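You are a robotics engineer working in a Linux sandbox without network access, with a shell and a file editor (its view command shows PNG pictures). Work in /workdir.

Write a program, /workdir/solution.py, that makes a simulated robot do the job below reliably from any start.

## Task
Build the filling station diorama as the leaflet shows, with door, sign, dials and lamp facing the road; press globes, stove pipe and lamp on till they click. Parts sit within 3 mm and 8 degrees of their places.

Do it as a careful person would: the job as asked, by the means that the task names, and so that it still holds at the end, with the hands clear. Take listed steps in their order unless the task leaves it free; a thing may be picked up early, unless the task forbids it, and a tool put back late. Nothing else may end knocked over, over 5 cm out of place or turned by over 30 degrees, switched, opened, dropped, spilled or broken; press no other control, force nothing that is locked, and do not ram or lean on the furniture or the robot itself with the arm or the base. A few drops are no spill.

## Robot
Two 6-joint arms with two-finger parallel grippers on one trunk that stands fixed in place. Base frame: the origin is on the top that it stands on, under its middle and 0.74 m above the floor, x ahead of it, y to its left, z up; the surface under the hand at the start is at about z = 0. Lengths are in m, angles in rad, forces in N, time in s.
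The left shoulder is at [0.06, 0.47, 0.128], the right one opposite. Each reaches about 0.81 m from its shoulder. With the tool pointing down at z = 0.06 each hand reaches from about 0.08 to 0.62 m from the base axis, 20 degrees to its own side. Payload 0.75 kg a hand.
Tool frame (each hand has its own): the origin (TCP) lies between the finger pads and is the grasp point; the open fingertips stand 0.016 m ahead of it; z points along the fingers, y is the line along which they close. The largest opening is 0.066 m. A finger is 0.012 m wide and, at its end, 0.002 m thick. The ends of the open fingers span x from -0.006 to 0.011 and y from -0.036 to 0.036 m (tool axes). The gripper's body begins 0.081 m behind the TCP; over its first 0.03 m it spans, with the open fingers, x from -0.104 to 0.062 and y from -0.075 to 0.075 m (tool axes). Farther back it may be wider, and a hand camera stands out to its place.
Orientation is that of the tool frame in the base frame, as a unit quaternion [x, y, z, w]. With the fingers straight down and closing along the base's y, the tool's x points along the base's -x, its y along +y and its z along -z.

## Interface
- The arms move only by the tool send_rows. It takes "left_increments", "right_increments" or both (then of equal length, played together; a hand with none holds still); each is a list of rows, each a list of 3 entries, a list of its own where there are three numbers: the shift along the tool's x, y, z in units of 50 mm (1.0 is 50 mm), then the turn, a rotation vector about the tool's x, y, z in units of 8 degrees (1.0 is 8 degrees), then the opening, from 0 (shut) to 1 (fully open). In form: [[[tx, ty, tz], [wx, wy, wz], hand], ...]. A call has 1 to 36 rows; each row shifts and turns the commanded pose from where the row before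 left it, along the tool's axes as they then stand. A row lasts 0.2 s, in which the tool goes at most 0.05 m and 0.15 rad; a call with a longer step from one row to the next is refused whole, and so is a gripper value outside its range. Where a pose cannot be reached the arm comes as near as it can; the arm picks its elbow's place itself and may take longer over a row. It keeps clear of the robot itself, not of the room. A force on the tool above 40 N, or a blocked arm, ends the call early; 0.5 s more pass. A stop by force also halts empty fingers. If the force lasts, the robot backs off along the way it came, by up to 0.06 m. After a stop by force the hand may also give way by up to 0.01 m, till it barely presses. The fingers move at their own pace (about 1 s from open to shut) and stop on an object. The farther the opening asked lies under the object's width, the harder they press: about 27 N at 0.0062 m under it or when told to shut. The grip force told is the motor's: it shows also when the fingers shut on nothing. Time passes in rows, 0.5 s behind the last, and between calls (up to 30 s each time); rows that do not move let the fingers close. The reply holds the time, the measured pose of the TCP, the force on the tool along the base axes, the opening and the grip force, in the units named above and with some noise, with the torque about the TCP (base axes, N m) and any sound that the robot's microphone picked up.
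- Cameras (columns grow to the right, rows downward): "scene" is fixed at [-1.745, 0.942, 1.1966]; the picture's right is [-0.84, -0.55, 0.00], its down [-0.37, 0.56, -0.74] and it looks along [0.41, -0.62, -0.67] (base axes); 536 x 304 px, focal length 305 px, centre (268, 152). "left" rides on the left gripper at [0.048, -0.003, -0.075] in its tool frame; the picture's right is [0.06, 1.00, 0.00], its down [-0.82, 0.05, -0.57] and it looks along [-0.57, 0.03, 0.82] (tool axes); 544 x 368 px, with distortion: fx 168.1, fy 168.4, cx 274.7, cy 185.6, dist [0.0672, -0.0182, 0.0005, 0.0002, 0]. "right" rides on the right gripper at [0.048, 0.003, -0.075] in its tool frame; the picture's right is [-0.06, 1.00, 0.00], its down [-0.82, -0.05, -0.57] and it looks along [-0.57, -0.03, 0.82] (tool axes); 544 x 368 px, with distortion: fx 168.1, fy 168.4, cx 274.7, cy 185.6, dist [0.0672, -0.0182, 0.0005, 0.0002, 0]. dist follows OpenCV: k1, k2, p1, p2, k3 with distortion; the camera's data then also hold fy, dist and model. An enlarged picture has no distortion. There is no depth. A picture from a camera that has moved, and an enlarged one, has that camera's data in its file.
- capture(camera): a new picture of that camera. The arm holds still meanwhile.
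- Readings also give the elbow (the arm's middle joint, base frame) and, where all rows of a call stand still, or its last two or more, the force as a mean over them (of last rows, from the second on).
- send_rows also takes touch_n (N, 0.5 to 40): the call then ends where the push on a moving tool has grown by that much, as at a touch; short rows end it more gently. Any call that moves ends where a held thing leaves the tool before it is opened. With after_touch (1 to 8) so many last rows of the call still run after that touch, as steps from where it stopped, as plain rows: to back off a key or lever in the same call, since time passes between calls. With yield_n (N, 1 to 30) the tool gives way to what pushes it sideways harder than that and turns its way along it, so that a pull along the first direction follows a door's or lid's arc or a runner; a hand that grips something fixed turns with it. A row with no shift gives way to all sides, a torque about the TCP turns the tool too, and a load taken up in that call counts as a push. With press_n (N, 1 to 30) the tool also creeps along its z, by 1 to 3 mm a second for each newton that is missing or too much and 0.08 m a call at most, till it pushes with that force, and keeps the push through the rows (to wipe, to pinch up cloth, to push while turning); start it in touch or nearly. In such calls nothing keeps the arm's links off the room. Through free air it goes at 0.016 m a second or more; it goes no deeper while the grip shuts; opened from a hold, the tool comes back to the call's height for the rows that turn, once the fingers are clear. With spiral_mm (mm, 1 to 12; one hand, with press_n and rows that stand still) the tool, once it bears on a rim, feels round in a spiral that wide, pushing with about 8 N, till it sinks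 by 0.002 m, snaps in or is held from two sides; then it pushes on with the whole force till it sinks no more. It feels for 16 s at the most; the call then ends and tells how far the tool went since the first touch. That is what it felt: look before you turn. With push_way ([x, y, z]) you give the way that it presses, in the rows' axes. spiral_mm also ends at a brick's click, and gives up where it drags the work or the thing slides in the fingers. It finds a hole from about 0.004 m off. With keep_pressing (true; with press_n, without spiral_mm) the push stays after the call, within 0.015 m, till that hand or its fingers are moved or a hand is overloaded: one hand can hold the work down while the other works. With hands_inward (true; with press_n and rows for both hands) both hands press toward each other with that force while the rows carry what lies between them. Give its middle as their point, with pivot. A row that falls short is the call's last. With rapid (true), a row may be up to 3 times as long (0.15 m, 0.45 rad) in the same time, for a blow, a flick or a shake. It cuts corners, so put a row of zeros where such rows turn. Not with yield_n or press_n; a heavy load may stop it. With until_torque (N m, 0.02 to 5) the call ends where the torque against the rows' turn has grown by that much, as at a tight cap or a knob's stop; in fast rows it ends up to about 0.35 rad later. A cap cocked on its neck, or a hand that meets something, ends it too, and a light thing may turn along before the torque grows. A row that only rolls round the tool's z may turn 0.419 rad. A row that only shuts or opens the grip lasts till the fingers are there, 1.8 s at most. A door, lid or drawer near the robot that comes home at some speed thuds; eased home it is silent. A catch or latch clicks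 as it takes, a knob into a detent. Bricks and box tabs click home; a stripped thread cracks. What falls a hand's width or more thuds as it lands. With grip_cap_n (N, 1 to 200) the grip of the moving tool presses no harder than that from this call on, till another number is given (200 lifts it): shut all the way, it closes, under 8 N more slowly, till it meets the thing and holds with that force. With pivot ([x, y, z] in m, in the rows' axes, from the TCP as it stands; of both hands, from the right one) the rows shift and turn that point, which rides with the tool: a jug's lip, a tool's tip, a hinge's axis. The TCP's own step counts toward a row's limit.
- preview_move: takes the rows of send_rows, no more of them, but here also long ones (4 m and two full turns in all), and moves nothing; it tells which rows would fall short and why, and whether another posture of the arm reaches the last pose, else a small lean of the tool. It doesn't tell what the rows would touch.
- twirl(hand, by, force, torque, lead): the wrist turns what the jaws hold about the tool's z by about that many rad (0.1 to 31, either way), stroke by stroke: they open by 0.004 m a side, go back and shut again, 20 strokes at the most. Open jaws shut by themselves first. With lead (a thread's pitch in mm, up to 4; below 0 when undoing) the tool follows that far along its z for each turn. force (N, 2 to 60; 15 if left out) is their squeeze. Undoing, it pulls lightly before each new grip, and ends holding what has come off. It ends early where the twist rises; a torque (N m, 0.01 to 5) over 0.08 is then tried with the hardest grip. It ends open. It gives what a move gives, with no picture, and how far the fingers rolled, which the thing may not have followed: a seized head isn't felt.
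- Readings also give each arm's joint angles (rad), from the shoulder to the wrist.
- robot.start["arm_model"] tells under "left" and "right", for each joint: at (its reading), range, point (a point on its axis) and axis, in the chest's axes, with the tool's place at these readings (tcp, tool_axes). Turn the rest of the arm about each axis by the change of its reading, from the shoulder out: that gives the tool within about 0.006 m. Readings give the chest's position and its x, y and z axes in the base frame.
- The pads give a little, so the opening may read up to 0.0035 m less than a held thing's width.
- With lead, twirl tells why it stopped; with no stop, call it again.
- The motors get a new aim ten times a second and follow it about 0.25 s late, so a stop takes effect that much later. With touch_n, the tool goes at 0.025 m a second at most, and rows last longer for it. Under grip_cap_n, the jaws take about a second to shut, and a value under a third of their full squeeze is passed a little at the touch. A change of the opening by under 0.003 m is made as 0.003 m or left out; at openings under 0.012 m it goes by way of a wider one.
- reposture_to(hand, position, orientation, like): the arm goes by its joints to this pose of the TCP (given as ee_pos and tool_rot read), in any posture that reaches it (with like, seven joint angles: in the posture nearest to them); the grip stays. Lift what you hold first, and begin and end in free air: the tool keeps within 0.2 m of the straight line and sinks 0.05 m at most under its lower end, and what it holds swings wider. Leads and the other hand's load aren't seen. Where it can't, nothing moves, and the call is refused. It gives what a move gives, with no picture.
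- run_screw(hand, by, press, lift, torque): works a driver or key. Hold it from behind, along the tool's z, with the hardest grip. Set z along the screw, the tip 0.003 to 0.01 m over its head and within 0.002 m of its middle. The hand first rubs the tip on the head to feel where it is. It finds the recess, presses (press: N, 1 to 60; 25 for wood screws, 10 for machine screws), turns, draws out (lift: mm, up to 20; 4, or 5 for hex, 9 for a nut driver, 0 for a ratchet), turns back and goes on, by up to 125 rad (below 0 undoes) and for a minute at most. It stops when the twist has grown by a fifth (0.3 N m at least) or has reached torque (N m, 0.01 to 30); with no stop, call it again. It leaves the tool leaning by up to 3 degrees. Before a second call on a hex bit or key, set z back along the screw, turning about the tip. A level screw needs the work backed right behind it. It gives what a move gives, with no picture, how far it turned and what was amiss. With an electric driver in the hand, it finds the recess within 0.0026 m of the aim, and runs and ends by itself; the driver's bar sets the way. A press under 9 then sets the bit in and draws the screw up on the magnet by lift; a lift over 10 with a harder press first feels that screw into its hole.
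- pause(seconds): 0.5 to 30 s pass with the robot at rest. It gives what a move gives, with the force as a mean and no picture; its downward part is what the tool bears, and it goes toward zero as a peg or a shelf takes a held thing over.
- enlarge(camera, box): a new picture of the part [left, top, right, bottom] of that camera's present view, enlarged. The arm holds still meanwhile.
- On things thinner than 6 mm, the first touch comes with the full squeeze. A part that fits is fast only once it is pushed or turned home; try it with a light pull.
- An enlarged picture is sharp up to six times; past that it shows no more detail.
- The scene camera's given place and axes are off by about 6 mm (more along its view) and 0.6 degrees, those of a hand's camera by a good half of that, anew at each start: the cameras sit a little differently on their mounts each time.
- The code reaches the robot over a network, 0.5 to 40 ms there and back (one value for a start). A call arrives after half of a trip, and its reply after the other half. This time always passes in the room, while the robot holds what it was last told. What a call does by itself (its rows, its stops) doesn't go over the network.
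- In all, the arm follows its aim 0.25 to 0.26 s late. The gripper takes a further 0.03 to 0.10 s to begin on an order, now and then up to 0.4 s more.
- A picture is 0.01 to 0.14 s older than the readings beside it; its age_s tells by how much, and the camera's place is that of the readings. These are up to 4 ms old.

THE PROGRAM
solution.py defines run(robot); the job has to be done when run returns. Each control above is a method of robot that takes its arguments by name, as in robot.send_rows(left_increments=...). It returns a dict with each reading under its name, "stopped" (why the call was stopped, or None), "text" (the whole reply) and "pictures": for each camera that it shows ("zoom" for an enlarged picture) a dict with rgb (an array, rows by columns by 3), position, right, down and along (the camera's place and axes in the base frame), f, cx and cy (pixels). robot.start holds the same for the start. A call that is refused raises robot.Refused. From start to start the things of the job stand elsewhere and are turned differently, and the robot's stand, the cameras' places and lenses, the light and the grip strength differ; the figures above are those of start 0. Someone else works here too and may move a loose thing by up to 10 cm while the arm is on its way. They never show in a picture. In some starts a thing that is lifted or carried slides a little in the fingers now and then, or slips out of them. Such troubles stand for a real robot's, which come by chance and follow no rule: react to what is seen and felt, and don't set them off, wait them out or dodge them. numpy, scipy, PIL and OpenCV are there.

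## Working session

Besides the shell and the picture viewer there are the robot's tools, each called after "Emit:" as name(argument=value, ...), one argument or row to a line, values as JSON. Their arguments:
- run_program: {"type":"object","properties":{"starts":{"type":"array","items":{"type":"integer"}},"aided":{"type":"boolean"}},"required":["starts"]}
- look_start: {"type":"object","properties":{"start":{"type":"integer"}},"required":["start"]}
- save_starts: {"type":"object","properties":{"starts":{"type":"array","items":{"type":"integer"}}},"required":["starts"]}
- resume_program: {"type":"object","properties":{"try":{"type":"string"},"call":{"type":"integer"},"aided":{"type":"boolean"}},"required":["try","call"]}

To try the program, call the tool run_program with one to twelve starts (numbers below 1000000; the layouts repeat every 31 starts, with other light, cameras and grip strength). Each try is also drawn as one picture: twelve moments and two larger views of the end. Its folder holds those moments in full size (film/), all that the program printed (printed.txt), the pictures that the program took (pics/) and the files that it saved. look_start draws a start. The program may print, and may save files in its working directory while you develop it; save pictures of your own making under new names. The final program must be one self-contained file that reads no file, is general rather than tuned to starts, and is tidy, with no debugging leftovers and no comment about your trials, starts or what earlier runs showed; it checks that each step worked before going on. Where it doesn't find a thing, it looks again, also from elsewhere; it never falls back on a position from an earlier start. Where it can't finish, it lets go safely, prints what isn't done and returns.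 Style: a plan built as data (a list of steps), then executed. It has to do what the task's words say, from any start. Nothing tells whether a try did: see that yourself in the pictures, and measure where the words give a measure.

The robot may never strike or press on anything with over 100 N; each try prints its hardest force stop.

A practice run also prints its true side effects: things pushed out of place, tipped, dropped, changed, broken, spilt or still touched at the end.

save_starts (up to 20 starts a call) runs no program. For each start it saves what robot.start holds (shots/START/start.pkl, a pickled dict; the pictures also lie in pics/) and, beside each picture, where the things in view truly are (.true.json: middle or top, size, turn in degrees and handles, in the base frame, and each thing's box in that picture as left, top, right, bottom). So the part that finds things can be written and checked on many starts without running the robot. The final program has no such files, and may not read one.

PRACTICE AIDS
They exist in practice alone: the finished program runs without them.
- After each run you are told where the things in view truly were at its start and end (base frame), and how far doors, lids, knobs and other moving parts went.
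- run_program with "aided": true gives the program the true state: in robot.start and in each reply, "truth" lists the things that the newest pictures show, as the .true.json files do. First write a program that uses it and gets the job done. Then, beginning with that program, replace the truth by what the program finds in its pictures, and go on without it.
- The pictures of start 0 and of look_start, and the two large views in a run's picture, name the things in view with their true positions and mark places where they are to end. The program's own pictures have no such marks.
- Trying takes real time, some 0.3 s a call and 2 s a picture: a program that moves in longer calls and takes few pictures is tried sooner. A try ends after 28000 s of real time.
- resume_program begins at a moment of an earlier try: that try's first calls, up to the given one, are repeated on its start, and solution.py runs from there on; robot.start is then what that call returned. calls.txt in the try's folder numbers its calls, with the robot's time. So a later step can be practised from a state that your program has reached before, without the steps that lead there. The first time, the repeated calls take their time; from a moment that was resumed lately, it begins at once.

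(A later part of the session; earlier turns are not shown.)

```bash
cd /workdir && cat src/65_grasp.py src/70_handle.py src/75_insert.py src/80_job.py src/90_plan.py
```

```text
# ---------------------------------------------------------------- choosing grasps and regrasps

JAW_MARGIN = 4.5 * MM
REGRASP_COST = 9.0


class Grasps:
    """All grasps of a kind of part, as tool poses in its frame: [grasp, way round the part]."""

    def __init__(self, kind):
        points, rows = np.concatenate([skin(kind.model, 900)[0], kind.model.points]), []
        for (axis, point, dislike, slide), side, angle in product(kind.holds, (1, -1), np.arange(0, 360, 6) * DEG):
            way = spin(axis * angle) @ (X if axis is Z else -Z)
            rot = np.c_[np.cross(side * axis, way), side * axis, way]
            for depth in (6 * MM, 9 * MM, 12 * MM):
                contact = np.array([FINGER_MIDDLE, 0, depth])
                pose = frame(rot, np.array(point) * MM - rot @ contact)
                local = apply(inv(pose), points)
                back = FINGER_TIP - local[:, 2]
                low, high = finger_span(back)
                half = np.abs(local[:, 1])
                swept = (back > -MM) & (local[:, 0] > low) & (local[:, 0] < high) & (half < WIDEST / 2)
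                at_pads = swept & (back < FINGER_TIP - depth + 4 * MM)
                width = 2 * half[at_pads].max(initial=0)
                bulge = np.max((half - FINGER_LEAN * back)[swept], initial=0) - width / 2
                opening = 2 * (half[swept].max(initial=0) + JAW_MARGIN)
                if bulge < 0.8 * MM and opening < WIDEST and clearance([Body(HOUSING, pose)], points).min() > 4 * MM:
                    rows.append((pose, contact, width, opening, dislike + depth / (10 * MM), slide * MM))
        poses, self.contacts, self.widths, self.openings, self.dislikes, self.slides = map(np.array, zip(*rows))
        self.poses = kind.ways_round @ poses[:, None]


grasps_of = lru_cache(None)(Grasps)


def grasp_costs(arm, kind, pose, relief, rise, seated=False):
    """How awkward each grasp of a part at that pose is for an arm that has to rise from there."""
    grasps = grasps_of(kind)
    tools = pose @ grasps.poses
    costs = np.full(tools.shape[:2], np.inf)
    tilt, cant = np.arccos(np.clip(-tools[..., 2, 2], -1, 1)), np.abs(tools[..., 2, 1])
    number, way = np.nonzero((tilt < 73 * DEG) & (cant < 0.4))
    tools = tools[number, way]
    raised = shift(z=rise) @ tools
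    tools[:, 2, 3] += seated * grasps.slides[number]
    spare = np.minimum(arm.reaches(tools), arm.reaches(np.array([raised, tools @ shift(z=-0.04)])).min(0) + 0.05)
    number, way, tools, spare = (x[spare > 0] for x in (number, way, tools, spare))
    stages = (0, grasps.widths), (0, grasps.openings), (-0.022, grasps.openings), (-0.045, grasps.openings)
    room = np.min([(relief.room(apply(tools @ shift(z=back), hull(w[number]))) - HULL_NEEDS).min(1) for back, w in stages], 0)
    jac = forward(arm.hand, joints(arm.hand, tools))[1]
    give = np.linalg.norm((jac[:, :3] / STIFFNESS) @ jac[:, 2, :, None], axis=(1, 2))
    cost = (grasps.dislikes[number] + (tilt[number, way] / (40 * DEG)) ** 2 + 30 * cant[number, way] ** 2
            + 0.06 / (spare + 0.03) + 4 * MM / (np.maximum(room, 0) + MM) + give / (1.5 * MM))
    costs[number, way] = np.where(room >= 0, cost, np.inf)
    return costs


def free_spots(room, relief, radius):
    """Level places with room round them: before the base and on either side of it."""
    places = lattice(TABLE_AREA + [[0.06, 0.1], [-0.06, -0.1]], 0.01)
    disc = lattice([[-1, -1], [1.01, 1.01]], 0.1)
    disc = disc[np.linalg.norm(disc, axis=1) <= 1]
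    ground = relief.under(places)
    level = np.ptp(relief.under(places[:, None] + (radius + 4 * MM) * disc), axis=1) < 0.5 * MM
    free = relief.under(places[:, None] + (radius + 0.035) * disc).max(1) < ground + 12 * MM
    spots = np.c_[places, ground][level & free & (ground < 0.012)]
    wished = apply(room.base.pose, np.array([[0, -0.14, 0], [-0.21, -0.05, 0], [0.21, -0.05, 0]]))
    cost = np.linalg.norm(spots[:, None, :2] - wished[:, :2], axis=2) + 0.04 * (spots[:, 2:] < 4 * MM)
    return spots[np.unique(cost.argmin(0))] if len(spots) else spots


def way_stations(room, kind, relief):
    """Poses in which a part may be set down to be gripped anew, and how much each is disliked."""
    model, flat, poses, dislikes = kind.model, Relief([]), [], []
    spots = [] if kind.racked else free_spots(room, relief, model.radius)
    for number, rest in enumerate(kind.rests):
        lying = settle(model, frame(rest, 0.3 * X - rest @ model.middle), flat)
        lying = shift(*-apply(lying, model.middle)[:2]) @ lying
        turns = 1 if kind.turns == 0 and abs(rest[2, 2]) > 0.9 else 12
        for spot, k in product(spots, range(turns)):
            poses.append(shift(*spot) @ turn(Z, 2 * np.pi * k / turns) @ lying)
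            dislikes.append((number > 0) * (3.0 if kind.turns == 0 else 0.5) + 20 * max(model.high[2] * rest[2, 2] - 0.06, 0))
    return poses, np.array(dislikes)


@dataclass
class Move:
    """One carry: the grasp's number, the tool in the part's frame, and the part's first and last pose."""
    arm: Arm
    number: int
    grasp: np.ndarray
    origin: np.ndarray
    goal: np.ndarray
    final: bool
    cost: float
    failures: int = 0


def plan_move(room, part):
    """The first carry on the best way to a part's seat."""
    kind, relief, arms = part.kind, room.relief([part]), list(room.arms.values())
    grasps = grasps_of(kind)

    def costs_at(pose, rise=0.03, seated=False):
        return np.array([grasp_costs(arm, kind, pose, relief, rise, seated) for arm in arms])

    first = costs_at(part.pose) + part.mishaps
    goals, there, beyond = [part.seat], costs_at(part.seat, part.step.depth * MM + 0.015, True)[None], np.zeros(1)
    if np.min(first.min(-1) + there[0].min(-1)) > REGRASP_COST + 6:
        stations, dislikes = way_stations(room, kind, relief)
        goals += stations
        there = np.array([there[0]] + [costs_at(pose) for pose in stations])
        best, beyond = there.min(-1), np.r_[0, np.full(len(stations), np.inf)]
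        for _ in range(3):
            onward = (best + beyond[:, None, None]).min(0)
            beyond[1:] = (best[1:] + onward).min((1, 2)) + REGRASP_COST + dislikes
    total = first.min(-1) + there.min(-1) + beyond[:, None, None]
    goal, hand, number = np.unravel_index(total.argmin(), total.shape)
    if total.min() == np.inf:
        raise Setback(f"no way to grip and carry the {part.name}")
    grasp, release = (grasps.poses[number, costs.argmin()] for costs in (first[hand, number], there[goal, hand, number]))
    return Move(arms[hand], number, grasp, part.pose, goals[goal] @ release @ inv(grasp), goal == 0, total.min())


def shun(room, part):
    """Makes the grasp last chosen for a part, and those like it, less attractive."""
    unlike = np.linalg.norm(grasps_of(part.kind).poses - part.move.grasp, axis=(2, 3))
    same_arm = np.array([arm is part.move.arm for arm in room.arms.values()])
    part.mishaps = part.mishaps + 2.5 * same_arm[:, None, None] * np.exp(-(unlike / 0.4) ** 2)


# ---------------------------------------------------------------- taking a part and putting it down

def corners(model, pose, margin):
    return apply(pose, np.array(list(product(*zip(model.low - margin, model.high + margin)))))


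def apart(kind, pose, other):
    """How far any point of a part moves between two poses, at the best way round."""
    points = skin(kind.model)[0]
    return np.linalg.norm(apply(pose @ kind.ways_round, points) - apply(other, points), axis=2).max(1).min()


def lose(part, reason):
    part.found, part.rack = False, None
    raise Setback(f"the {part.name} {reason}")


def confirm(room, part, views):
    """Weighs how a part is believed to lie against other ways, in close views. Tells whether the belief stands."""
    kind, known, ground = setting(room, part)
    clues = [Clues(view, known) for view in views]
    rivals = [part.pose]
    if kind.turns == 1:
        rivals.append(nudge(np.r_[0, 0, 0, np.pi * Z], part.middle) @ part.pose)
    rivals += [f.pose for f in search(kind, clues[-1:], known, ground, area_round(part.middle, 0.025), 1)]
    finds = [[examine(kind, pose, [c], known, ground) for c in clues] for pose in rivals]
    merits = np.array([np.mean([f.merit for f in row]) for row in finds]) + 0.06 * (np.arange(len(rivals)) == 0)
    pose = finds[merits.argmax()][-1].pose
    if merits.max() < 0.45:
        part.refuted.append(part.middle)
        lose(part, "is not where it was thought to be")
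    stands = apart(kind, pose, part.pose) < 10 * MM
    lay(room, part, pose)
    room.observe(views[-1], part)
    return stands


def approach(room, part):
    """Chooses a grasp, and looks at the part from beside the way in and from that way itself."""
    for _ in range(4):
        move = part.move = plan_move(room, part)
        arm, tool = move.arm, part.pose @ move.grasp
        arm.asked = grasps_of(part.kind).openings[move.number]
        beside = [shift(z=up) @ tool @ shift(y=y, z=-0.06) for up in (0.01, 0.04, 0.08) for y in (0.05, -0.05)]
        room.travel(arm, room.first_free(arm, beside))
        views = [room.look(arm, corners(part.model, part.pose, 0.022))]
        if confirm(room, part, views):
            room.travel(arm, part.pose @ move.grasp @ shift(z=-0.05))
            if confirm(room, part, views + [room.look(arm, corners(part.model, part.pose, 0.022))]):
                return
    raise Setback(f"it is not clear how the {part.name} lies")


def grasp(room, part):
    """Goes in from before a part and shuts the fingers on it."""
    move, grasps = part.move, grasps_of(part.kind)
    arm = move.arm
    arm.glide(part.pose @ move.grasp @ shift(z=-0.022))
    if not room.observe(room.snap(arm, corners(part.model, part.pose, 0.012)), part).support:
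        raise Setback(f"the {part.name} does not show before the fingers")
    tool = part.pose @ move.grasp
    arm.close_in(tool @ shift(z=-0.018), 1.2 * MM)
    arm.glide(tool, 0.008)
    arm.close_in(tool, MM, tries=2)
    move.origin = part.pose
    arm.grip(0.0)
    if not -4.5 * MM < arm.opening - grasps.widths[move.number] < 2.5 * MM:
        raise Setback(f"the fingers did not close on the {part.name} as they should")
    contact = grasps.contacts[move.number]
    off = gap(inv(arm.pose) @ move.origin, inv(move.grasp), contact) * [1, 0, 1, part.kind.ball, 1, part.kind.ball]
    part.put(arm, arm.pose @ nudge(off, contact) @ inv(move.grasp), np.zeros((6, 6)))
    part.loosen(in_hand_doubt(part))
    arm.held = part


def pick(room, part):
    approach(room, part)
    grasp(room, part)
    arm = part.move.arm
    arm.glide(shift(z=0.025) @ arm.pose, 0.008)
    check_hold(room, part)


def in_hand_doubt(part, shifts=0.6 * MM, swivel=2.0):
    """How far a part may have moved between the pads."""
    lever = carry(apply(part.local, part.centre) - grasps_of(part.kind).contacts[part.move.number])
    turns = [2 * swivel] * 3 if part.kind.ball else [1.5, swivel, 0.7]
    return lever @ spread([shifts, 0.3 * MM, shifts], turns) @ lever.T


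def holds(arm):
    """Whether the fingers still stand as wide as what they took."""
    width = grasps_of(arm.held.kind).widths[arm.held.move.number]
    return arm.opening > max(0.5 * width, 2 * MM)


def check_hold(room, part):
    """Makes sure that a part is still in the fingers, and sees how it sits there."""
    arm = part.move.arm
    view = room.snap(arm, corners(part.model, part.pose, 0.012))
    if not holds(arm) or not room.regain(view, part, in_hand_doubt(part, 4 * MM, 10.0)).support:
        raise Setback(f"the {part.name} does not show in the fingers")


def release(room, part, host):
    arm = part.move.arm
    arm.bear(np.zeros(3), part.middle)
    pose = part.pose
    arm.grip(grasps_of(part.kind).openings[part.move.number])
    arm.held = None
    part.put(host, pose, spread(0.7 * MM, 1.5))
    arm.glide(arm.pose @ shift(z=-0.04), 0.012)


def set_down(room, part):
    arm, goal = part.move.arm, part.move.goal
    room.travel(arm, shift(z=0.025) @ goal @ inv(part.local))
    room.look(arm)
    check_hold(room, part)
    arm.close_in(shift(z=4 * MM + 0.01 * part.kind.racked) @ goal @ inv(part.local), MM)
    arm.follow(arm.straight(shift(z=-1.5 * MM) @ goal @ inv(part.local), 0.002))
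    release(room, part, room.board)
    lay(room, part, settle(part.model, part.pose, Relief([room.board, room.base])))


# ---------------------------------------------------------------- putting a part in its place

class Insertion:
    """A held part on its way down onto its seat."""

    def __init__(self, room, part):
        self.room, self.part, self.arm = room, part, part.move.arm
        self.depth, self.slide = part.step.depth * MM, grasps_of(part.kind).slides[part.move.number]
        self.way_round = min(part.kind.ways_round, key=lambda way: norm(part.seat @ way - part.move.goal))
        self.clicks = room.clicks

    def tool(self, height, aside=np.zeros(3)):
        """The tool's pose with the part at a height over its seat, and off it by (x, y, turn)."""
        return (self.part.seat @ shift(aside[0], aside[1], height) @ turn(Z, aside[2]) @ self.way_round
                @ inv(self.part.local))

    @property
    def offset(self):
        """The part's step from its seat, in the seat's axes."""
        return gap(inv(self.part.seat) @ self.part.pose, self.way_round, np.zeros(3))

    def watch(self, cameras):
        part, room = self.part, self.room
        place = part.seat @ shift(z=self.depth / 2)
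        points = np.concatenate([corners(part.model, part.pose, 0.01), corners(part.model, place, 0.015)])
        for arm in cameras:
            view = room.look(arm, points)
            if part.host is not room.base:
                room.observe(view, part.host)
            room.observe(view, part)

    def line_up(self):
        arm, room = self.arm, self.room
        room.travel(arm, self.tool(self.depth + 0.025))
        self.part.loosen(in_hand_doubt(self.part) / 2)
        room.look(arm)
        check_hold(room, self.part)
        self.watch([arm])
        arm.glide(self.tool(self.depth + 6 * MM), 0.008)
        self.watch([room.other(arm), arm])

    def peck(self, aside):
        """Lowers the part a little way. Tells whether it went in."""
        arm = self.arm
        arm.close_in(self.tool(self.depth + 2.5 * MM, aside), 0.6 * MM, self.part.pose[:3, 3], 4)
        arm.follow(arm.straight(self.tool(self.depth - 4.5 * MM, aside), 0.003))
        return self.offset[2] < self.depth - 2 * MM

    def enter(self):
        rng = np.random.default_rng(self.room.belief.cov.size + self.part.move.failures)
        for attempt in range(12):
            if self.peck(rng.normal(size=3) * min(attempt, 6) * [0.12 * MM, 0.12 * MM, 0.08 * DEG]):
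                return
            if attempt % 4 == 3:
                self.arm.glide(self.tool(self.depth + 4 * MM))
                self.part.loosen(in_hand_doubt(self.part) / 2)
                self.watch([self.room.other(self.arm), self.arm])
        raise Setback(f"the {self.part.name} does not go in")

    def slide_home(self):
        arm = self.arm
        for _ in range(4):
            before = self.offset
            arm.follow(arm.straight(self.tool(self.slide - 3 * MM, before[[0, 1, 5]]), 0.008))
            if self.offset[2] < self.slide + 0.8 * MM or self.offset[2] > before[2] - 0.5 * MM:
                break

    def press(self):
        for force in (6, 10, 14, 18, 22, 26, 30):
            if self.room.clicks > self.clicks:
                return
            self.arm.bear(-force * self.part.seat[:3, 2], self.part.pose[:3, 3])
        if self.room.clicks == self.clicks:
            raise Setback(f"the {self.part.name} did not click")

    def check(self):
        """Looks whether the part that was let go sits in its place."""
        room, part = self.room, self.part
        part.put(part.host, part.seat @ self.way_round, spread(0.6 * MM, [0.7, 0.7, 2.0]))
        for arm in (self.arm, room.other(self.arm)):
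            view = room.look(arm, corners(part.model, part.pose, 0.02))
            found = room.regain(view, part, spread([2 * MM, 2 * MM, 5 * MM], 5.0))
            if arm is self.arm and not found.support:
                lose(part, "does not show in its place")
        if norm(self.offset[:3]) > 2.5 * MM or norm(self.offset[3:]) > 7 * DEG:
            raise Setback(f"the {part.name} does not sit right")


def insert(room, part):
    job = Insertion(room, part)
    job.line_up()
    job.enter()
    job.slide_home()
    if part.step.clicks:
        job.press()
    release(room, part, part.host)
    job.check()
    part.placed = True


# ---------------------------------------------------------------- carrying out a step

def recover(room, part):
    """Brings hand and part to a state from which the step can go on."""
    move = part.move
    if move is None:
        return
    arm = move.arm
    move.failures += 1
    if arm.held and holds(arm):
        if move.failures > 1:
            move.goal, move.final = move.origin, False
            shun(room, part)
        seated = norm((part.pose - part.seat)[:2, 3]) < 0.01
        arm.glide(shift(z=max(seated * (part.seat[2, 3] + part.step.depth * MM - part.pose[2, 3]), 0) + 0.015) @ arm.pose, 0.01)
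        return
    if arm.held:
        part.put(room.board, part.pose, np.zeros((6, 6)))
        arm.held, part.found, part.rack = None, False, None
    else:
        shun(room, part)
    part.move = None
    arm.grip(max(arm.asked, grasps_of(part.kind).openings[move.number]))
    arm.glide(arm.pose @ shift(z=-0.03), 0.012)


def install(room, part):
    """Brings one part to its seat, by way of other places and grasps if need be."""
    setbacks = 0
    while not part.placed and setbacks < 4:
        try:
            if not isinstance(part.parent, Arm):
                if not part.found and not look_for(room, part):
                    print(f"The {part.name} is nowhere to be seen.")
                    return
                pick(room, part)
            (insert if part.move.final else set_down)(room, part)
            setbacks += 0.5
        except Setback as setback:
            print(f"Setback: {setback}.")
            setbacks += 1
            with suppress(Setback):
                recover(room, part)


def stand_clear(room):
    """Puts back what a hand still holds, and takes both hands away."""
    for arm in room.arms.values():
        if arm.held:
            arm.held.move.goal = arm.held.move.origin
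            with suppress(Setback):
                set_down(room, arm.held)
    for arm in room.arms.values():
        with suppress(Setback):
            room.park(arm)


# ---------------------------------------------------------------- the job, in the leaflet's order

PLAN = [
    Step("counter", "counter", "base", (-65.05, 44.1, 16.1), 8),
    Step("left side wall", "side", "base", (-115.2, 41.3, 16.1), 75, turn=90),
    Step("right side wall", "side", "base", (-15.0, 41.3, 16.1), 75, turn=90),
    Step("back wall", "back", "base", (-65.1, 72.35, 16.1), 75),
    Step("shop front", "front", "base", (-65.1, 10.3, 16.1), 75),
    Step("roof", "roof", "base", (-65.1, 41.3, 92.1), 7),
    Step("stove pipe", "pipe", "roof", (40.0, 20.05, 9.1), 8, clicks=True),
    Step("sign", "sign", "roof", (0, -30.85, 9.1), 7.7),
    Step("oil drum", "drum", "base", (31.95, 46.2, 16.1), 8),
    Step("fence", "fence", "base", (80.1, 75.4, 16.1), 9),
    Step("pump island", "island", "base", (55.05, -45.9, 16.1), 8),
    Step("red pump", "red pump", "pump island", (-23, 0, 10.8), 9),
    Step("yellow pump", "yellow pump", "pump island", (23, 0, 10.8), 9),
    Step("lamp", "lamp", "base", (118.0, 21.75, 16.1), 9, clicks=True),
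    Step("red pump's globe", "globe", "red pump", (0, 0, 53.8), 7, clicks=True),
    Step("yellow pump's globe", "globe", "yellow pump", (0, 0, 53.8), 7, clicks=True),
]


def run(robot):
    room = Room(robot)
    for step in PLAN:
        room.parts.append(Part(room, step))
    try:
        take_stock(room, set_out(room) + scan(room))
        for part in room.parts:
            install(room, part)
            if not part.placed:
                break
    except Setback as setback:
        print(f"Setback: {setback}.")
    stand_clear(room)
    missing = [part.name for part in room.parts if not part.placed]
    print(f"Not done: {', '.join(missing)}." if missing else "The filling station is built.")
```

```bash
cd /workdir && cat debug.py x4.py build.py lg.py sm.sh rv2.py st.py
```

```text
import pickle as _pickle, time as _time, os as _os, sys as _sys, io as _io
np.set_printoptions(precision=2,suppress=True,linewidth=200)
U6=np.r_[[1000]*3,[180/np.pi]*3]
_print=print; _out=open('dbg.txt','a')
def print(*a,**k): _print(*a,**k,file=_out,flush=True)
class Recorder:
    def __init__(s,robot,n=0):
        s.r,s.start,s.Refused,s.n=robot,robot.start,robot.Refused,n; s.f=open('log.pkl','wb'); s.spent={}; s.last=robot.start
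        s.note('start',dict(robot.start))
    def note(s,*a): _pickle.dump((s.n,)+a,s.f); s.f.flush()
    def __getattr__(s,name):
        if name.startswith('__'): raise AttributeError(name)
        def call(**kw):
            t=_time.time(); s.n+=1
            reply=getattr(s.r,name)(**kw); e=s.spent.setdefault(name,[0,0]); e[0]+=1; e[1]+=_time.time()-t
            s.note('call',name,kw,dict(reply)); s.last={**s.last,**reply}
            if reply.get('stopped'): print('   STOPPED',s.n,name,reply['stopped'])
            if name=='send_rows' and any(w in reply['text'] for w in('ound','click','thud','hear')): print('   SOUND',s.n,reply.get('heard'))
            return reply
        return call
def _wrap(cls,name):
    def deco(f):
        old=getattr(cls,name); setattr(cls,name,lambda *a,**k:f(old,*a,**k)); return f
    return deco
def _name(room,t): return 'base' if t is room.base else 'board' if t is room.board else getattr(t,'name','?')
VERBOSE=[1]
@_wrap(Room,'observe')
def _(old,room,view,thing,*a,**k):
    f=old(room,view,thing,*a,**k); about=view.arm.pose[:3,3] if thing in(room.base,room.board) else thing.middle
    if not hasattr(view,'n'): view.n=room.robot.n
    if VERBOSE[0]: print('    obs',view.n,view.arm.hand[0],'f%d'%view.f,_name(room,thing),'sup %.2f n %d'%(f.support,f.count),'step',(gap(f.move,np.eye(4),about)*U6).round(1))
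    room.robot.note('view',view.n,view.arm.hand,view.pose,view.arm.pose,view.arm.opening,view.gain,{'board':room.board.pose,'base':room.base.pose,**{p.name:p.pose for p in room.parts if p.found}},_name(room,thing),f.support)
    return f
def _t(room): return '%d t%.0f'%(room.robot.n,room.robot.last['time'])
def _desc(T): return 'tilt %2.0f az %4.0f cam %s'%(np.degrees(np.arccos(-T[2,2])),np.degrees(np.arctan2(T[1,2],T[0,2])),'up' if T[2,0]>0 else 'lo')
def _wrapf(name):
    def deco(f):
        old=globals()[name]; globals()[name]=lambda *a,**k:f(old,*a,**k); return f
    return deco
@_wrapf('plan_move')
def _(old,room,part,*a,**k):
    m=old(room,part,*a,**k); g=grasps_of(part.kind)
    print('  plan',_t(room),part.name,m.arm.hand,'%.1f'%m.cost,_desc(part.pose@m.grasp),'>',_desc(m.goal@m.grasp),'final' if m.final else 'station',(apply(m.grasp,g.contacts[m.number])*1e3).round(),'w%.0f d%.0f'%(g.widths[m.number]*1e3,g.contacts[m.number][2]*1e3)); return m
@_wrapf('search')
def _(old,kind,*a,**k):
    F=old(kind,*a,**k)
    print('  search',_cur[0],' | '.join(f'{(apply(f.pose,kind.model.middle)*1e3).round()} up{f.pose[2,2]:.1f} e{f.edges:.2f} c{f.colour:.2f}' for f in F)); return F
_cur=['']; _ex=[]
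@_wrapf('setting')
def _(old,room,part): _cur[0]='%d %s'%(room.robot.n,part.name); return old(room,part)
@_wrapf('examine')
def _(old,kind,pose,clues,*a,**k):
    f=old(kind,pose,clues,*a,**k)
    if _sys._getframe(2).f_code.co_name in('confirm','<listcomp>'): _ex.append('%.2f/%.2f'%(f.edges,f.colour))
    return f
@_wrapf('confirm')
def _(old,room,part,views):
    _ex.clear(); p=part.pose
    try: r=old(room,part,views); return r
    finally: print('  confirm',_t(room),part.name,' '.join(_ex),'moved',(gap(part.pose,p,part.middle)*U6).round(1))
@_wrap(Room,'regain')
def _(old,room,view,thing,*a,**k):
    p=thing.pose; f=old(room,view,thing,*a,**k); print('  regain',_t(room),thing.name,'sup %.2f n %d'%(f.support,f.count),'moved',(gap(thing.pose,p,thing.middle)*U6).round(1)); return f
@_wrapf('install')
def _(old,room,part):
    print('STEP',_t(room),'cpu %.0f'%_time.process_time(),part.name); save_state(room); old(room,part)
    if not part.placed: print('FAILED',part.name)
@_wrap(Arm,'grip')
def _(old,arm,w,**k):
    p=arm.pose; r=old(arm,w,**k); print('  grip',_t(arm.room),'%.1f -> %.1f'%(w*1e3,arm.opening*1e3),'F',arm.room.robot.last[arm.hand+'_grasp_force'],'moved',(gap(inv(p)@arm.pose,np.eye(4),np.zeros(3))*U6).round(1)); return r
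@_wrap(Arm,'bear')
def _(old,arm,f,*a,**k):
    p=arm.pose; r=old(arm,f,*a,**k); print('  bear',_t(arm.room),f.round(),'read',arm.force,'moved',(gap(arm.pose,p,p[:3,3])*U6).round(1),{k:v for k,v in r.items() if not k.startswith(('left','right','chest','text','pict','time','stopp'))}); return r
@_wrap(Arm,'follow')
def _(old,arm,path,**k):
    r=old(arm,path,**k)
    if VERBOSE[0] and len(path)<12:
        e=arm.place_at(path[-1]); p=arm.place_at(arm.q); print('    mv',_t(arm.room),len(path),'off',(gap(p,e,e[:3,3])*U6).round(1),'F',arm.force)
    return r
for _n in ('peck','slide_home','watch','press','check'):
    def _f(old,job,*a,_n=_n,**k):
      r='X'
      try: r=old(job,*a,**k); return r
      finally:
        jac,cov=job.room.belief.relative(job.part,job.part.host,job.part.pose[:3,3])
        print('  '+_n,_t(job.room),r,'offset',(job.offset*U6).round(1),'sd',(np.sqrt(np.diag(cov))*U6).round(2) if _n=='watch' else '')
    _wrap(Insertion,_n)(_f)
def _things(room): return [room.board,room.base]+[t for a in room.arms.values() for t in (a.camera,a.jaws)]+room.parts
def save_state(room):
    T=_things(room); S=dict(cov=room.belief.cov,local=[t.local for t in T],
      parts=[(p.name,p.found,p.placed,T.index(p.parent) if p.parent in T else None,p.rack and p.rack.pose) for p in room.parts],
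      arms=[{k:getattr(a,k) for k in('errors','mount','lead','parked','asked','q','lens')} for a in room.arms.values()])
    _os.makedirs('ck',exist_ok=True); _pickle.dump(S,open(f'ck/{room.robot.n}.pkl','wb'))
def load_state(robot,path):
    S=_pickle.load(open(path,'rb')); robot.start=dict(robot.start,pictures={h:a['lens'] for h,a in zip(HANDS,S['arms'])}); room=Room(robot)
    for s in PLAN: room.parts.append(Part(room,s))
    T=_things(room); by={r[0]:r for r in S['parts']}
    for p in room.parts: _,p.found,p.placed,k,r=by[p.name]; p.parent=None if k is None else T[k]; p.rack=None if r is None else Body(p.kind.rack,r)
    for t,l in zip(T,S['local']): t.local=l
    room.base.parent=room.board; room.belief.cov=S['cov']
    for a,d in zip(room.arms.values(),S['arms']): a.__dict__.update(d); a.read(robot.start)
    room.bounds=[Body(keep_out_model(),room.board.pose)]+[Body(plinth_model(),shift(*p[:2])) for p in SHOULDER.values()]
    return room
def run(robot):
    import traceback
    robot=Recorder(robot); room=Room(robot); VERBOSE[0]=0
    for s in PLAN: room.parts.append(Part(room,s))
    try:
        take_stock(room,set_out(room)+scan(room)); VERBOSE[0]=1
        for part in room.parts:
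            if part.host is room.base or part.host.placed: install(room,part)
            if not part.placed: stand_clear(room)
    except Exception: print(traceback.format_exc())
    stand_clear(room); print('END',_t(room),'cpu %.0f'%_time.process_time(),robot.spent)
    _print('missing',[p.name for p in room.parts if not p.placed])
import glob,sys
def source(files=None):
    return "".join(open(f).read() for f in sorted(files or glob.glob('/workdir/src/*.py'))).replace('§','')
if __name__=='__main__':
    s=source()
    for f in sys.argv[1:]: s+="\n\n"+open(f).read()
    open('/workdir/solution.py','w').write(s); print(len(s.splitlines()),'lines')
"lg.py run_start from to [v]  -> dbg lines between call numbers"
import sys,re
run=sys.argv[1].replace('_','_start'); a,b=int(sys.argv[2]),int(sys.argv[3]); v=len(sys.argv)>4; n=0
for l in open(f'/workdir/runs/{run}/dbg.txt'):
    m=re.match(r'\s*[A-Za-z_]+ (\d+)',l)
    if m: n=int(m[1])
    if a<=n<=b and (v or not re.match(r'    (obs|mv)|  search',l)) and (not v or sys.argv[4]=='v' or re.search(sys.argv[4],l)):
        print(re.sub(r'\[ +','[',re.sub(r'  +',' ',l.strip())).replace('-0. ','0 ').replace('. ',' ').replace('.]',']')[:170])
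for d in runs/$1_start*; do echo "== $d"; grep -E '^(STEP|Setback|FAILED|The |Trace|[A-Za-z]*Error|   STOP|END)' $d/dbg.txt | sed -E 's/Setback: the //; s/cpu [0-9]* //; s/^   STOPPED ([0-9]+).*: the (.{0,42}).*/STOP\1 \2/; s/ t[0-9]+ / /' | grep -v 'arm was stopped' | cut -c1-60 | tr '\n' '|' | sed 's/|STEP/\n/g' | grep '|'; echo; done
"rv2.py cols scale draw(0/1) run:calls run:calls ...   -> v/a.png"
from rv import *
ims=[];lab=[]
def model_of(name):
    if name=='board': return board_model()
    if name=='base': return base_model()
    return next((KINDS[s.kind].model for s in PLAN if s.name==name),None)
for a in sys.argv[4:]:
    run,calls=a.split(':'); run=run.replace('_','_start') if 'start' not in run else run
    for v in views(run,set(eval('['+calls+']'))).values():
        B=[Body(model_of(k),p) for k,p in v.things.items() if model_of(k)] if sys.argv[3]=='1' else []
        ims.append(draw(v,B,[TABLE],float(sys.argv[2]),6)); lab.append(f'{run[-8:]} {v.n} {v.side}')
sheet(ims,lab,'v/a.png',int(sys.argv[1]),1)
"offline: room=state('015_0',call)"
from rp import *
import lib
_src=open('/workdir/debug.py').read(); _g=dict(vars(lib),_pickle=pickle)
exec(_src[_src.index('def _things'):],_g)
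class Stub:
    class Refused(Exception): pass
def state(run,n):
    run=run.replace('_','_start'); r=Stub(); last={}
    for x in records(run):
        if x[0]>n: break
        if x[1]=='start': last=dict(x[2])
        if x[1]=='call': last.update(x[4])
    r.start=last; return _g['load_state'](r,f'/workdir/runs/{run}/ck/{n}.pkl')
def why(room,p,pose,seated=False,rise=.03):
    g=grasps_of(p.kind); rel=room.relief([p])
    for arm in room.arms.values():
        T=(pose@g.poses); ok=(np.arccos(np.clip(-T[...,2,2],-1,1))<73*DEG)&(abs(T[...,2,1])<.4); num,_=np.nonzero(ok); T=T[ok]
        r0=arm.reaches(T); rm=(rel.room(apply(T,hull(g.openings[num])))-HULL_NEEDS).min(1); c=grasp_costs(arm,p.kind,pose,rel,rise,seated)
        print(' ',arm.hand,'attitude',len(T),'reach',(r0>0).sum(),'max %.2f'%r0.max(),'room',(rm>=0).sum(),'both',((r0>0)&(rm>=0)).sum(),'final',np.isfinite(c).sum())
if __name__=='__main__':
  for a in sys.argv[1:]:
    run,n,name=a.split(':'); room=state(run,int(n)); p=next(p for p in room.parts if name in p.name)
    print(a,(p.middle*1e3).round(),'axis',p.pose[:3,2].round(2),'board',(room.board.middle*1e3).round()); why(room,p,p.pose); why(room,p,p.seat,True,p.step.depth*MM+.015)
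```

```bash
cd /workdir && cp -r src src_ctx5 && bash sm.sh 015; cat rp.py rv.py dev.py | head -150
```

```text
== runs/015_start0
STEP 29 counter|counter does not show in the fingers.|counter does not show in the fingers.|counter does not show in the fingers.|counter does not show in the fingers.|FAILED counter
 233 roof|fingers did not close on the roof as they should.|fingers did not close on the roof as they should.|fingers did not close on the roof as they should.|fingers did not close on the roof as they should.|FAILED roof
 296 oil drum|oil drum does not sit right.|oil drum does not sit right.
 554 lamp|Setback: no way to grip and carry the lamp.|Setback: no way to grip and carry the lamp.|Setback: no way to grip and carry the lamp.|Setback: no way to grip and carry the lamp.|FAILED lamp
 555 red pump's globe|red pump's globe is not where it was thought to be.|STOP618 force on the tool passed its limit at 48 N|red pump's globe did not click.|STOP639 force on the tool passed its limit at 44 N|red pump's globe did not click.|STOP666 force on the tool passed its limit at 42 N|FAILED red pump's globe
 669 yellow pump's globe|yellow pump's globe did not click.|Setback: send_rows was refused: row 1 steps farther than a r|Setback: send_rows was refused: row 1 steps farther than a r|Setback: send_rows was refused: row 1 steps farther than a r|FAILED yellow pump's globe|END 724 {'send_rows': [497, 680.8576984405518], 'capture': [|

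== runs/015_start1
 227 roof|fingers did not close on the roof as they should.
 277 stove pipe|STOP317 force on the tool passed its limit at 56 N|stove pipe did not click.|stove pipe is not where it was thought to be.|Setback: no way to grip and carry the stove pipe.|Setback: no way to grip and carry the stove pipe.|FAILED stove pipe
 399 sign|Setback: no way to grip and carry the sign.|Setback: no way to grip and carry the sign.|Setback: no way to grip and carry the sign.|Setback: no way to grip and carry the sign.|FAILED sign
 399 oil drum|oil drum does not go in.|oil drum does not go in.|oil drum does not go in.|oil drum does not go in.|FAILED oil drum
 806 red pump|red pump is not where it was thought to be.|STOP811 arm was blocked (upper arm on something ou|STOP812 arm was blocked (upper arm on something ou|STOP813 arm was blocked (upper arm on something ou|FAILED red pump
 869 lamp|STOP907 force on the tool passed its limit at 40 N|STOP909 force on the tool passed its limit at 52 N|STOP910 force on the tool passed its limit at 51 N|lamp did not click.|STOP952 force on the tool passed its limit at 40 N|lamp did not click.|STOP970 force on the tool passed its limit at 40 N|lamp did not click.|lamp is not where it was thought to be.|FAILED lamp
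 990 yellow pump's globe|yellow pump's globe is not where it was thought to be.|yellow pump's globe is not where it was thought to be.|STOP1079 held thing left the tool; the commanded po|yellow pump's globe did not click.|Setback: no way to grip and carry the yellow pump's globe.|FAILED yellow pump's globe|END 1092 {'send_rows': [747, 961.8641088008881], 'capture': |

== runs/015_start30
 270 stove pipe|stove pipe did not click.|Setback: send_rows was refused: row 1 steps farther than a r|Setback: send_rows was refused: row 1 steps farther than a r|Setback: send_rows was refused: row 1 steps farther than a r|FAILED stove pipe
 317 sign|Setback: send_rows was refused: row 1 steps farther than a r|Setback: send_rows was refused: row 1 steps farther than a r|Setback: send_rows was refused: row 1 steps farther than a r|Setback: send_rows was refused: row 1 steps farther than a r|FAILED sign
 332 oil drum|Setback: send_rows was refused: row 1 steps farther than a r|Setback: send_rows was refused: row 1 steps farther than a r|Setback: send_rows was refused: row 1 steps farther than a r|Setback: send_rows was refused: row 1 steps farther than a r|FAILED oil drum
 342 fence|Setback: send_rows was refused: row 1 steps farther than a r|Setback: send_rows was refused: row 1 steps farther than a r|Setback: send_rows was refused: row 1 steps farther than a r|Setback: send_rows was refused: row 1 steps farther than a r|FAILED fence
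 352 pump island|Setback: send_rows was refused: row 1 steps farther than a r|Setback: send_rows was refused: row 1 steps farther than a r|Setback: send_rows was refused: row 1 steps farther than a r|Setback: send_rows was refused: row 1 steps farther than a r|FAILED pump island
 366 lamp|Setback: send_rows was refused: row 1 steps farther than a r|Setback: send_rows was refused: row 1 steps farther than a r|Setback: send_rows was refused: row 1 steps farther than a r|Setback: send_rows was refused: row 1 steps farther than a r|FAILED lamp|END 382 {'send_rows': [220, 337.71436285972595], 'capture': |

== runs/015_start9
 190 roof|fingers did not close on the roof as they should.|fingers did not close on the roof as they should.|fingers did not close on the roof as they should.|fingers did not close on the roof as they should.|FAILED roof
 249 oil drum|oil drum does not sit right.|oil drum does not sit right.|oil drum does not sit right.|oil drum does not sit right.|FAILED oil drum
 400 fence|Setback: no way to grip and carry the fence.|Setback: no way to grip and carry the fence.|Setback: no way to grip and carry the fence.|Setback: no way to grip and carry the fence.|FAILED fence
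 514 lamp|Setback: it is not clear how the lamp lies.|STOP593 force on the tool passed its limit at 44 N|lamp did not click.|STOP613 force on the tool passed its limit at 40 N|lamp did not click.|FAILED lamp
 628 red pump's globe|STOP637 force on the tool passed its limit at 42 N|fingers did not close on the red pump's globe as they should|STOP669 force on the tool passed its limit at 40 N|STOP679 force on the tool passed its limit at 40 N|FAILED red pump's globe
 682 yellow pump's globe|yellow pump's globe is not where it was thought to be.|STOP759 force on the tool passed its limit at 44 N|yellow pump's globe did not click.|Setback: send_rows was refused: row 1 steps farther than a r|Setback: send_rows was refused: row 1 steps farther than a r|FAILED yellow pump's globe|END 769 {'send_rows': [515, 652.5762324333191], 'capture': [|

"replay helpers"
from rv import *
class Replay:
    class Refused(Exception): pass
    def __init__(s,run):
        R=list(records(run)); s.start=R[0][2]; s.calls=[r for r in R if r[1]=='call']; s.n=0
    def __getattr__(s,name):
        if name.startswith('__'): raise AttributeError(name)
        def call(**kw):
            while s.calls[s.n][2]!=name: s.n+=1
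            s.n+=1; return s.calls[s.n-1][4]
        return call
TN={'front':'shop front','back':'brick back wall','side':'brick side wall','sign':'garage sign','fence':'picket fence','roof':'flat roof','island':'pump island','red pump':'red petrol pump','yellow pump':'yellow petrol pump','drum':'oil drum','pipe':'stove pipe','lamp':'street lamp','globe':'pump globe','counter':'shop counter'}
def true_board(st):
    b=[t for t in truth(st%31) if t['name']=='brick back wall'][0]['centre']
    return shift(b[0]-.112,b[1]-.32,.009)@turn(Z,-np.pi/2)
def scanned(run):
    r=Replay(run); room=Room(r); V=dict(start=set_out(room),wide=[],zoom=[],park=[])
    for c in r.calls:
        if c[2]=='send_rows': room.call('send_rows')
        else:
            arm=room.arms[c[3]['camera']]; v=room.view(arm,list(c[4]['pictures'].values())[0]); room.orient(v); v.n=c[0]
            V['park' if c[0]>27 else 'wide' if c[2]=='capture' else 'zoom'].append(v)
    room.robot=None
    return room,V
RUNS=['010_start0']+[f'011_start{k}' for k in (1,2,4,9,14,21,25,30)]
if __name__=='__main__':
    for run in RUNS:
        room,V=scanned(run); pickle.dump((room,V),open(f'v/{run}.pkl','wb'))
        print(run,(gap(room.base.pose,room.board.pose@shift(y=.01),room.base.middle)[[0,1,5]]*[1000,1000,57.3]).round(1))
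"rv.py run 'calls' cols scale [nodraw]: pictures of a try with the believed outlines"
from dev import *
def records(run):
    if not os.path.isdir(f'/workdir/runs/{run}'): run=os.path.basename(sorted(glob.glob(f'/workdir/runs/{run}*'))[-1])
    f=open(f'/workdir/runs/{run}/log.pkl','rb')
    while True:
        try: yield pickle.load(f)
        except (EOFError,pickle.UnpicklingError): return
def model_of(name):
    if name=='board': return board_model()
    if name=='base': return base_model()
    return KINDS[name.rstrip(' 12')].model if name.rstrip(' 12') in KINDS else None
def views(run,want=None):
    pics={};out={}
    for r in records(run):
        n=r[0]
        if want is not None and n not in want: continue
        if r[1]=='call' and r[4].get('pictures') and r[2] in('capture','enlarge'): pics[n]=list(r[4]['pictures'].values())[0]
        if r[1]=='view' and r[2] in pics:
            v=View(pics[r[2]]); v.pose=r[4]; v.hand=fingers(r[5],r[6]); v.gain=r[7]; v.things=r[8]; v.n=r[2]; v.side=r[3]; v.tool=r[5]; out[r[2]]=v
    for n in pics:
        if n not in out: out[n]=View(pics[n]); out[n].things={}; out[n].n=n; out[n].side='?'
    return dict(sorted(out.items()))
if __name__=='__main__':
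    want=set(eval(sys.argv[2])); V=views(sys.argv[1],want); sc=float(sys.argv[4]); ims=[]
    for v in V.values():
        B=[Body(model_of(k),p) for k,p in v.things.items() if model_of(k)] if len(sys.argv)<6 else []
        ims.append(draw(v,B,[TABLE],sc,6))
    sheet(ims,[f'{v.n} {v.side}' for v in V.values()],'v/a.png',int(sys.argv[3]),1)
import re,sys,types,pickle,time,json,glob,os
import numpy as np,cv2
np.set_printoptions(precision=4,suppress=True,linewidth=200)
import build
open('/workdir/lib.py','w').write(build.source())
import lib
from lib import *
from show import sheet
def load(run): return pickle.load(open(f'/workdir/runs/{run}/log.pkl','rb'))
def draw(view,bodies,others=(),scale=2,spacing=3,col=(0,255,0),im=None,flip=True):
    if im is None: im=cv2.resize(view.rgb[...,::-1],None,fx=scale,fy=scale,interpolation=cv2.INTER_CUBIC)
    for b in bodies:
        l=outline(view,b,[o for o in list(bodies)+list(others) if o is not b],spacing)
        if not len(l.points): continue
        p,_=view.project(apply(b.pose,l.points))
        for u,v in (p+.5)*scale-.5: cv2.circle(im,(int(round(u*16)),int(round(v*16))),10,col,-1,cv2.LINE_AA,4)
    return np.ascontiguousarray(im[::-1,::-1]) if flip else im
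def ortho(view,pose,xr,yr,res=4,grid=10):
    "picture of the plane z=0 of pose; x right, y up; mm"
    xs=np.arange(xr[0],xr[1],1/res); ys=np.arange(yr[1],yr[0],-1/res)
    P=np.stack([*np.meshgrid(xs,ys),np.zeros((len(ys),len(xs)))],-1)*MM
    p,d=view.project(apply(pose,P))
    im=cv2.remap(view.rgb[...,::-1].copy(),p.astype(np.float32),None,cv2.INTER_CUBIC)
    im=np.clip(im*view.gain[::-1],0,255).astype(np.uint8)
    o=im.copy()
    for x in range(int(np.ceil(xr[0]/grid))*grid,xr[1],grid):
        u=int(round((x-xr[0])*res)); cv2.line(o,(u,0),(u,o.shape[0]),(0,255,255),1); cv2.putText(im,str(x),(u+1,o.shape[0]-3),0,0.35,(255,255,255),1)
    for y in range(int(np.ceil(yr[0]/grid))*grid,yr[1],grid):
        v=int(round((yr[1]-y)*res)); cv2.line(o,(0,v),(o.shape[1],v),(0,255,255),1); cv2.putText(im,str(y),(1,v-2),0,0.35,(255,255,255),1)
    return cv2.addWeighted(im,.8,o,.2,0)
def localise(views,bodies,others,cov,**kw):
    f=fit(views,bodies,others,views[0].eye.copy(),cov,**kw)
    for v in views: v.pose=inv(f.move)@v.pose
    return f
MIR=np.diag([1.,-1,1,1])
def tp(o,h): return frame(Rotation.from_quat(o[h+'_tool_rot']).as_matrix(),o[h+'_ee_pos'])
_F=finger_model()
def calib(pics,o,h):
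    vs=[View(p) for p in pics]; T=tp(o,h); g=o[h+'_finger_gap']
    for v in vs: v.pose=inv(T)@v.pose
    T0=vs[0].pose.copy()
    f=localise(vs,[Body(_F,shift(y=g/2)),Body(_F,MIR@shift(y=g/2))],[],spread(3.5*MM,.35))
    return vs[0].pose,gap(vs[0].pose,T0,T0[:3,3]),f
NAMES={'shop counter':counter_model,'brick back wall':back_model,'brick side wall':side_model,'shop front':front_model,'flat roof':roof_model,'garage sign':sign_model,'pump island':island_model,'red petrol pump':lambda:pump_model('red'),'yellow petrol pump':lambda:pump_model('yellow'),'oil drum':drum_model,'picket fence':fence_model,'stove pipe':pipe_model,'pump globe':globe_model,'diorama base':base_model}
def hand_bodies(tool,g): return [Body(_F,tool@shift(y=g/2)),Body(_F,tool@MIR@shift(y=g/2))]
def truth(start):
    d={}
    for f in glob.glob(f'/workdir/shots/{start}/pics/*.true.json'):
        for t in json.load(open(f))['things']: d[(t['name'],tuple(t['centre']))]=t
    return list(d.values())
def scene(start):
    out=[]
    for t in truth(start):
        if t['name'] in NAMES and t.get('tilt',0)==0:
            b=Body(NAMES[t['name']](),shift(*t['centre'][:2],t['foot_top_z'][0])@turn(Z,t['yaw']*DEG)); b.name=t['name']; out.append(b)
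            if b.name in('brick back wall','brick side wall','shop front','garage sign','picket fence'):
                m=Body(rack_model(t['size'][0]*600),b.pose.copy()); m.name='rack'; out.append(m)
            if b.name=='diorama base':
                m=Body(board_model(),b.pose@shift(y=-.01)); m.name='board'; out.append(m)
    return out
TABLE=Body(table_model(),np.eye(4))
```

```bash
cd /workdir && ls runs/015_start0 | head; ls runs; cat t14.py; cat t20.py
```

```text
calls.txt
ck
dbg.txt
film
film.png
log.pkl
pics
printed.txt
solution.py
002_start1
004_start14
005_start14
006_start2
007_start17
008_start17
009_start1
009_start17
009_start2
010_start0
011_start1
011_start14
011_start2
011_start21
011_start25
011_start30
011_start4
011_start9
012_start0
012_start1
012_start30
012_start9
013_start0
013_start1
013_start30
013_start9
014_start3
014_start8
015_start0
015_start1
015_start30
015_start9
999_start0
999_start1
999_start3
from rp import *
ORDER=['front','back','side','side','roof','red pump','yellow pump','drum','counter','island','lamp','fence','sign','pipe','globe','globe']
def test(run,use,show=None):
    room,V=pickle.load(open(f'v/{run}.pkl','rb')); st=int(run.split('start')[1]); W=true_board(st)@inv(room.board.pose)
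    views=sum((V[k] for k in use),[]); known=room.bodies()+room.bounds; ground=Relief([room.board,room.base]); out=[]
    for k in ORDER:
        t=time.time(); clues=[Clues(v,known) for v in views]; t1=time.time()-t
        F=search(KINDS[k],clues,known,ground,TABLE_AREA,3); tr=[x for x in truth(st) if x['name']==TN[k]]
        err=lambda f:min([norm(apply(W@f.pose,KINDS[k].model.middle)-x['centre']) for x in tr] or [-1])*1000
        s=' | '.join(f'{err(f):5.1f} e{f.edges:.2f} c{f.colour:5.2f}' for f in F)
        if not F or err(F[0])>6 or show: print(st,k.ljust(11),s,f'  {t1:.1f} {time.time()-t:.1f}s')
        if F:
            known=known+[Body(KINDS[k].model,F[0].pose)]
            if KINDS[k].racked: known=known+[Body(KINDS[k].rack,F[0].pose)]
    return views,known
if __name__=='__main__':
    for k in eval(sys.argv[1]): test(RUNS[k],sys.argv[2].split(','),len(sys.argv)>3)
"offline planner test on true layouts (lying parts: random yaw)"
from rp import *
def world(st,rng):
    r=Replay('011_start1'); room=Room(r); B=true_board(st)
    room.board.put(None,B,np.zeros((6,6))); room.base.put(room.board,B@shift(y=.01),np.zeros((6,6)))
    room.bounds=[Body(keep_out_model(),B)]+[Body(plinth_model(),shift(*p[:2])) for p in SHOULDER.values()]
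    T=truth(st); G=Relief([room.board,room.base])
    for s in PLAN:
        p=Part(room,s); room.parts.append(p); t=[x for x in T if x['name']==TN[s.kind]]
        if not t: continue
        t=t[0]; T.remove(t); K=p.kind
        if t.get('tilt',0)<30: rot=spin(Z*t['yaw']*DEG)
        else: rot=spin(Z*rng.uniform(0,7))@K.rests[rng.integers(1,len(K.rests)-(s.kind in('globe','counter')))]
        pose=frame(rot,t['centre']-rot@K.model.middle)
        p.put(room.board,pose if K.racked else settle(K.model,pose,G),np.zeros((6,6))); p.found=True
        if K.racked: p.rack=Body(K.rack,pose)
    return room
def desc(T): return 'tilt %2.0f az %4.0f cam %s'%(np.degrees(np.arccos(-T[2,2])),np.degrees(np.arctan2(T[1,2],T[0,2])),'up' if T[2,0]>0 else 'lo')
if __name__=='__main__':
  for st in eval(sys.argv[1]):
    room=world(st,np.random.default_rng(st)); out=[]
    for p in room.parts:
        if p.found:
          s=''; t=time.time()
          for k in range(4):
            try: m=plan_move(room,p)
            except Setback as e: s+=' FAIL'; break
            s+=f' {m.arm.hand[0]}{m.cost:.1f}'+(f' [{desc(p.pose@m.grasp)} > {desc(m.goal@m.grasp)} up{m.goal[2,2]:.0f}]' if len(sys.argv)>2 else '')
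            p.put(room.board,m.goal,np.zeros((6,6)))
            if m.final: break
          if len(sys.argv)>2: print(p.name.ljust(20),s,'%.1fs'%(time.time()-t))
          out.append(p.name[:5]+s)
        p.put(p.host,p.seat,np.zeros((6,6))); p.placed=p.found=True
    if len(sys.argv)==2: print(st,'|'.join(o for o in out if 'FAIL' in o or o.count('.')>1 or float((re.findall(r'\d+\.\d',o) or [0])[0])>11))
```

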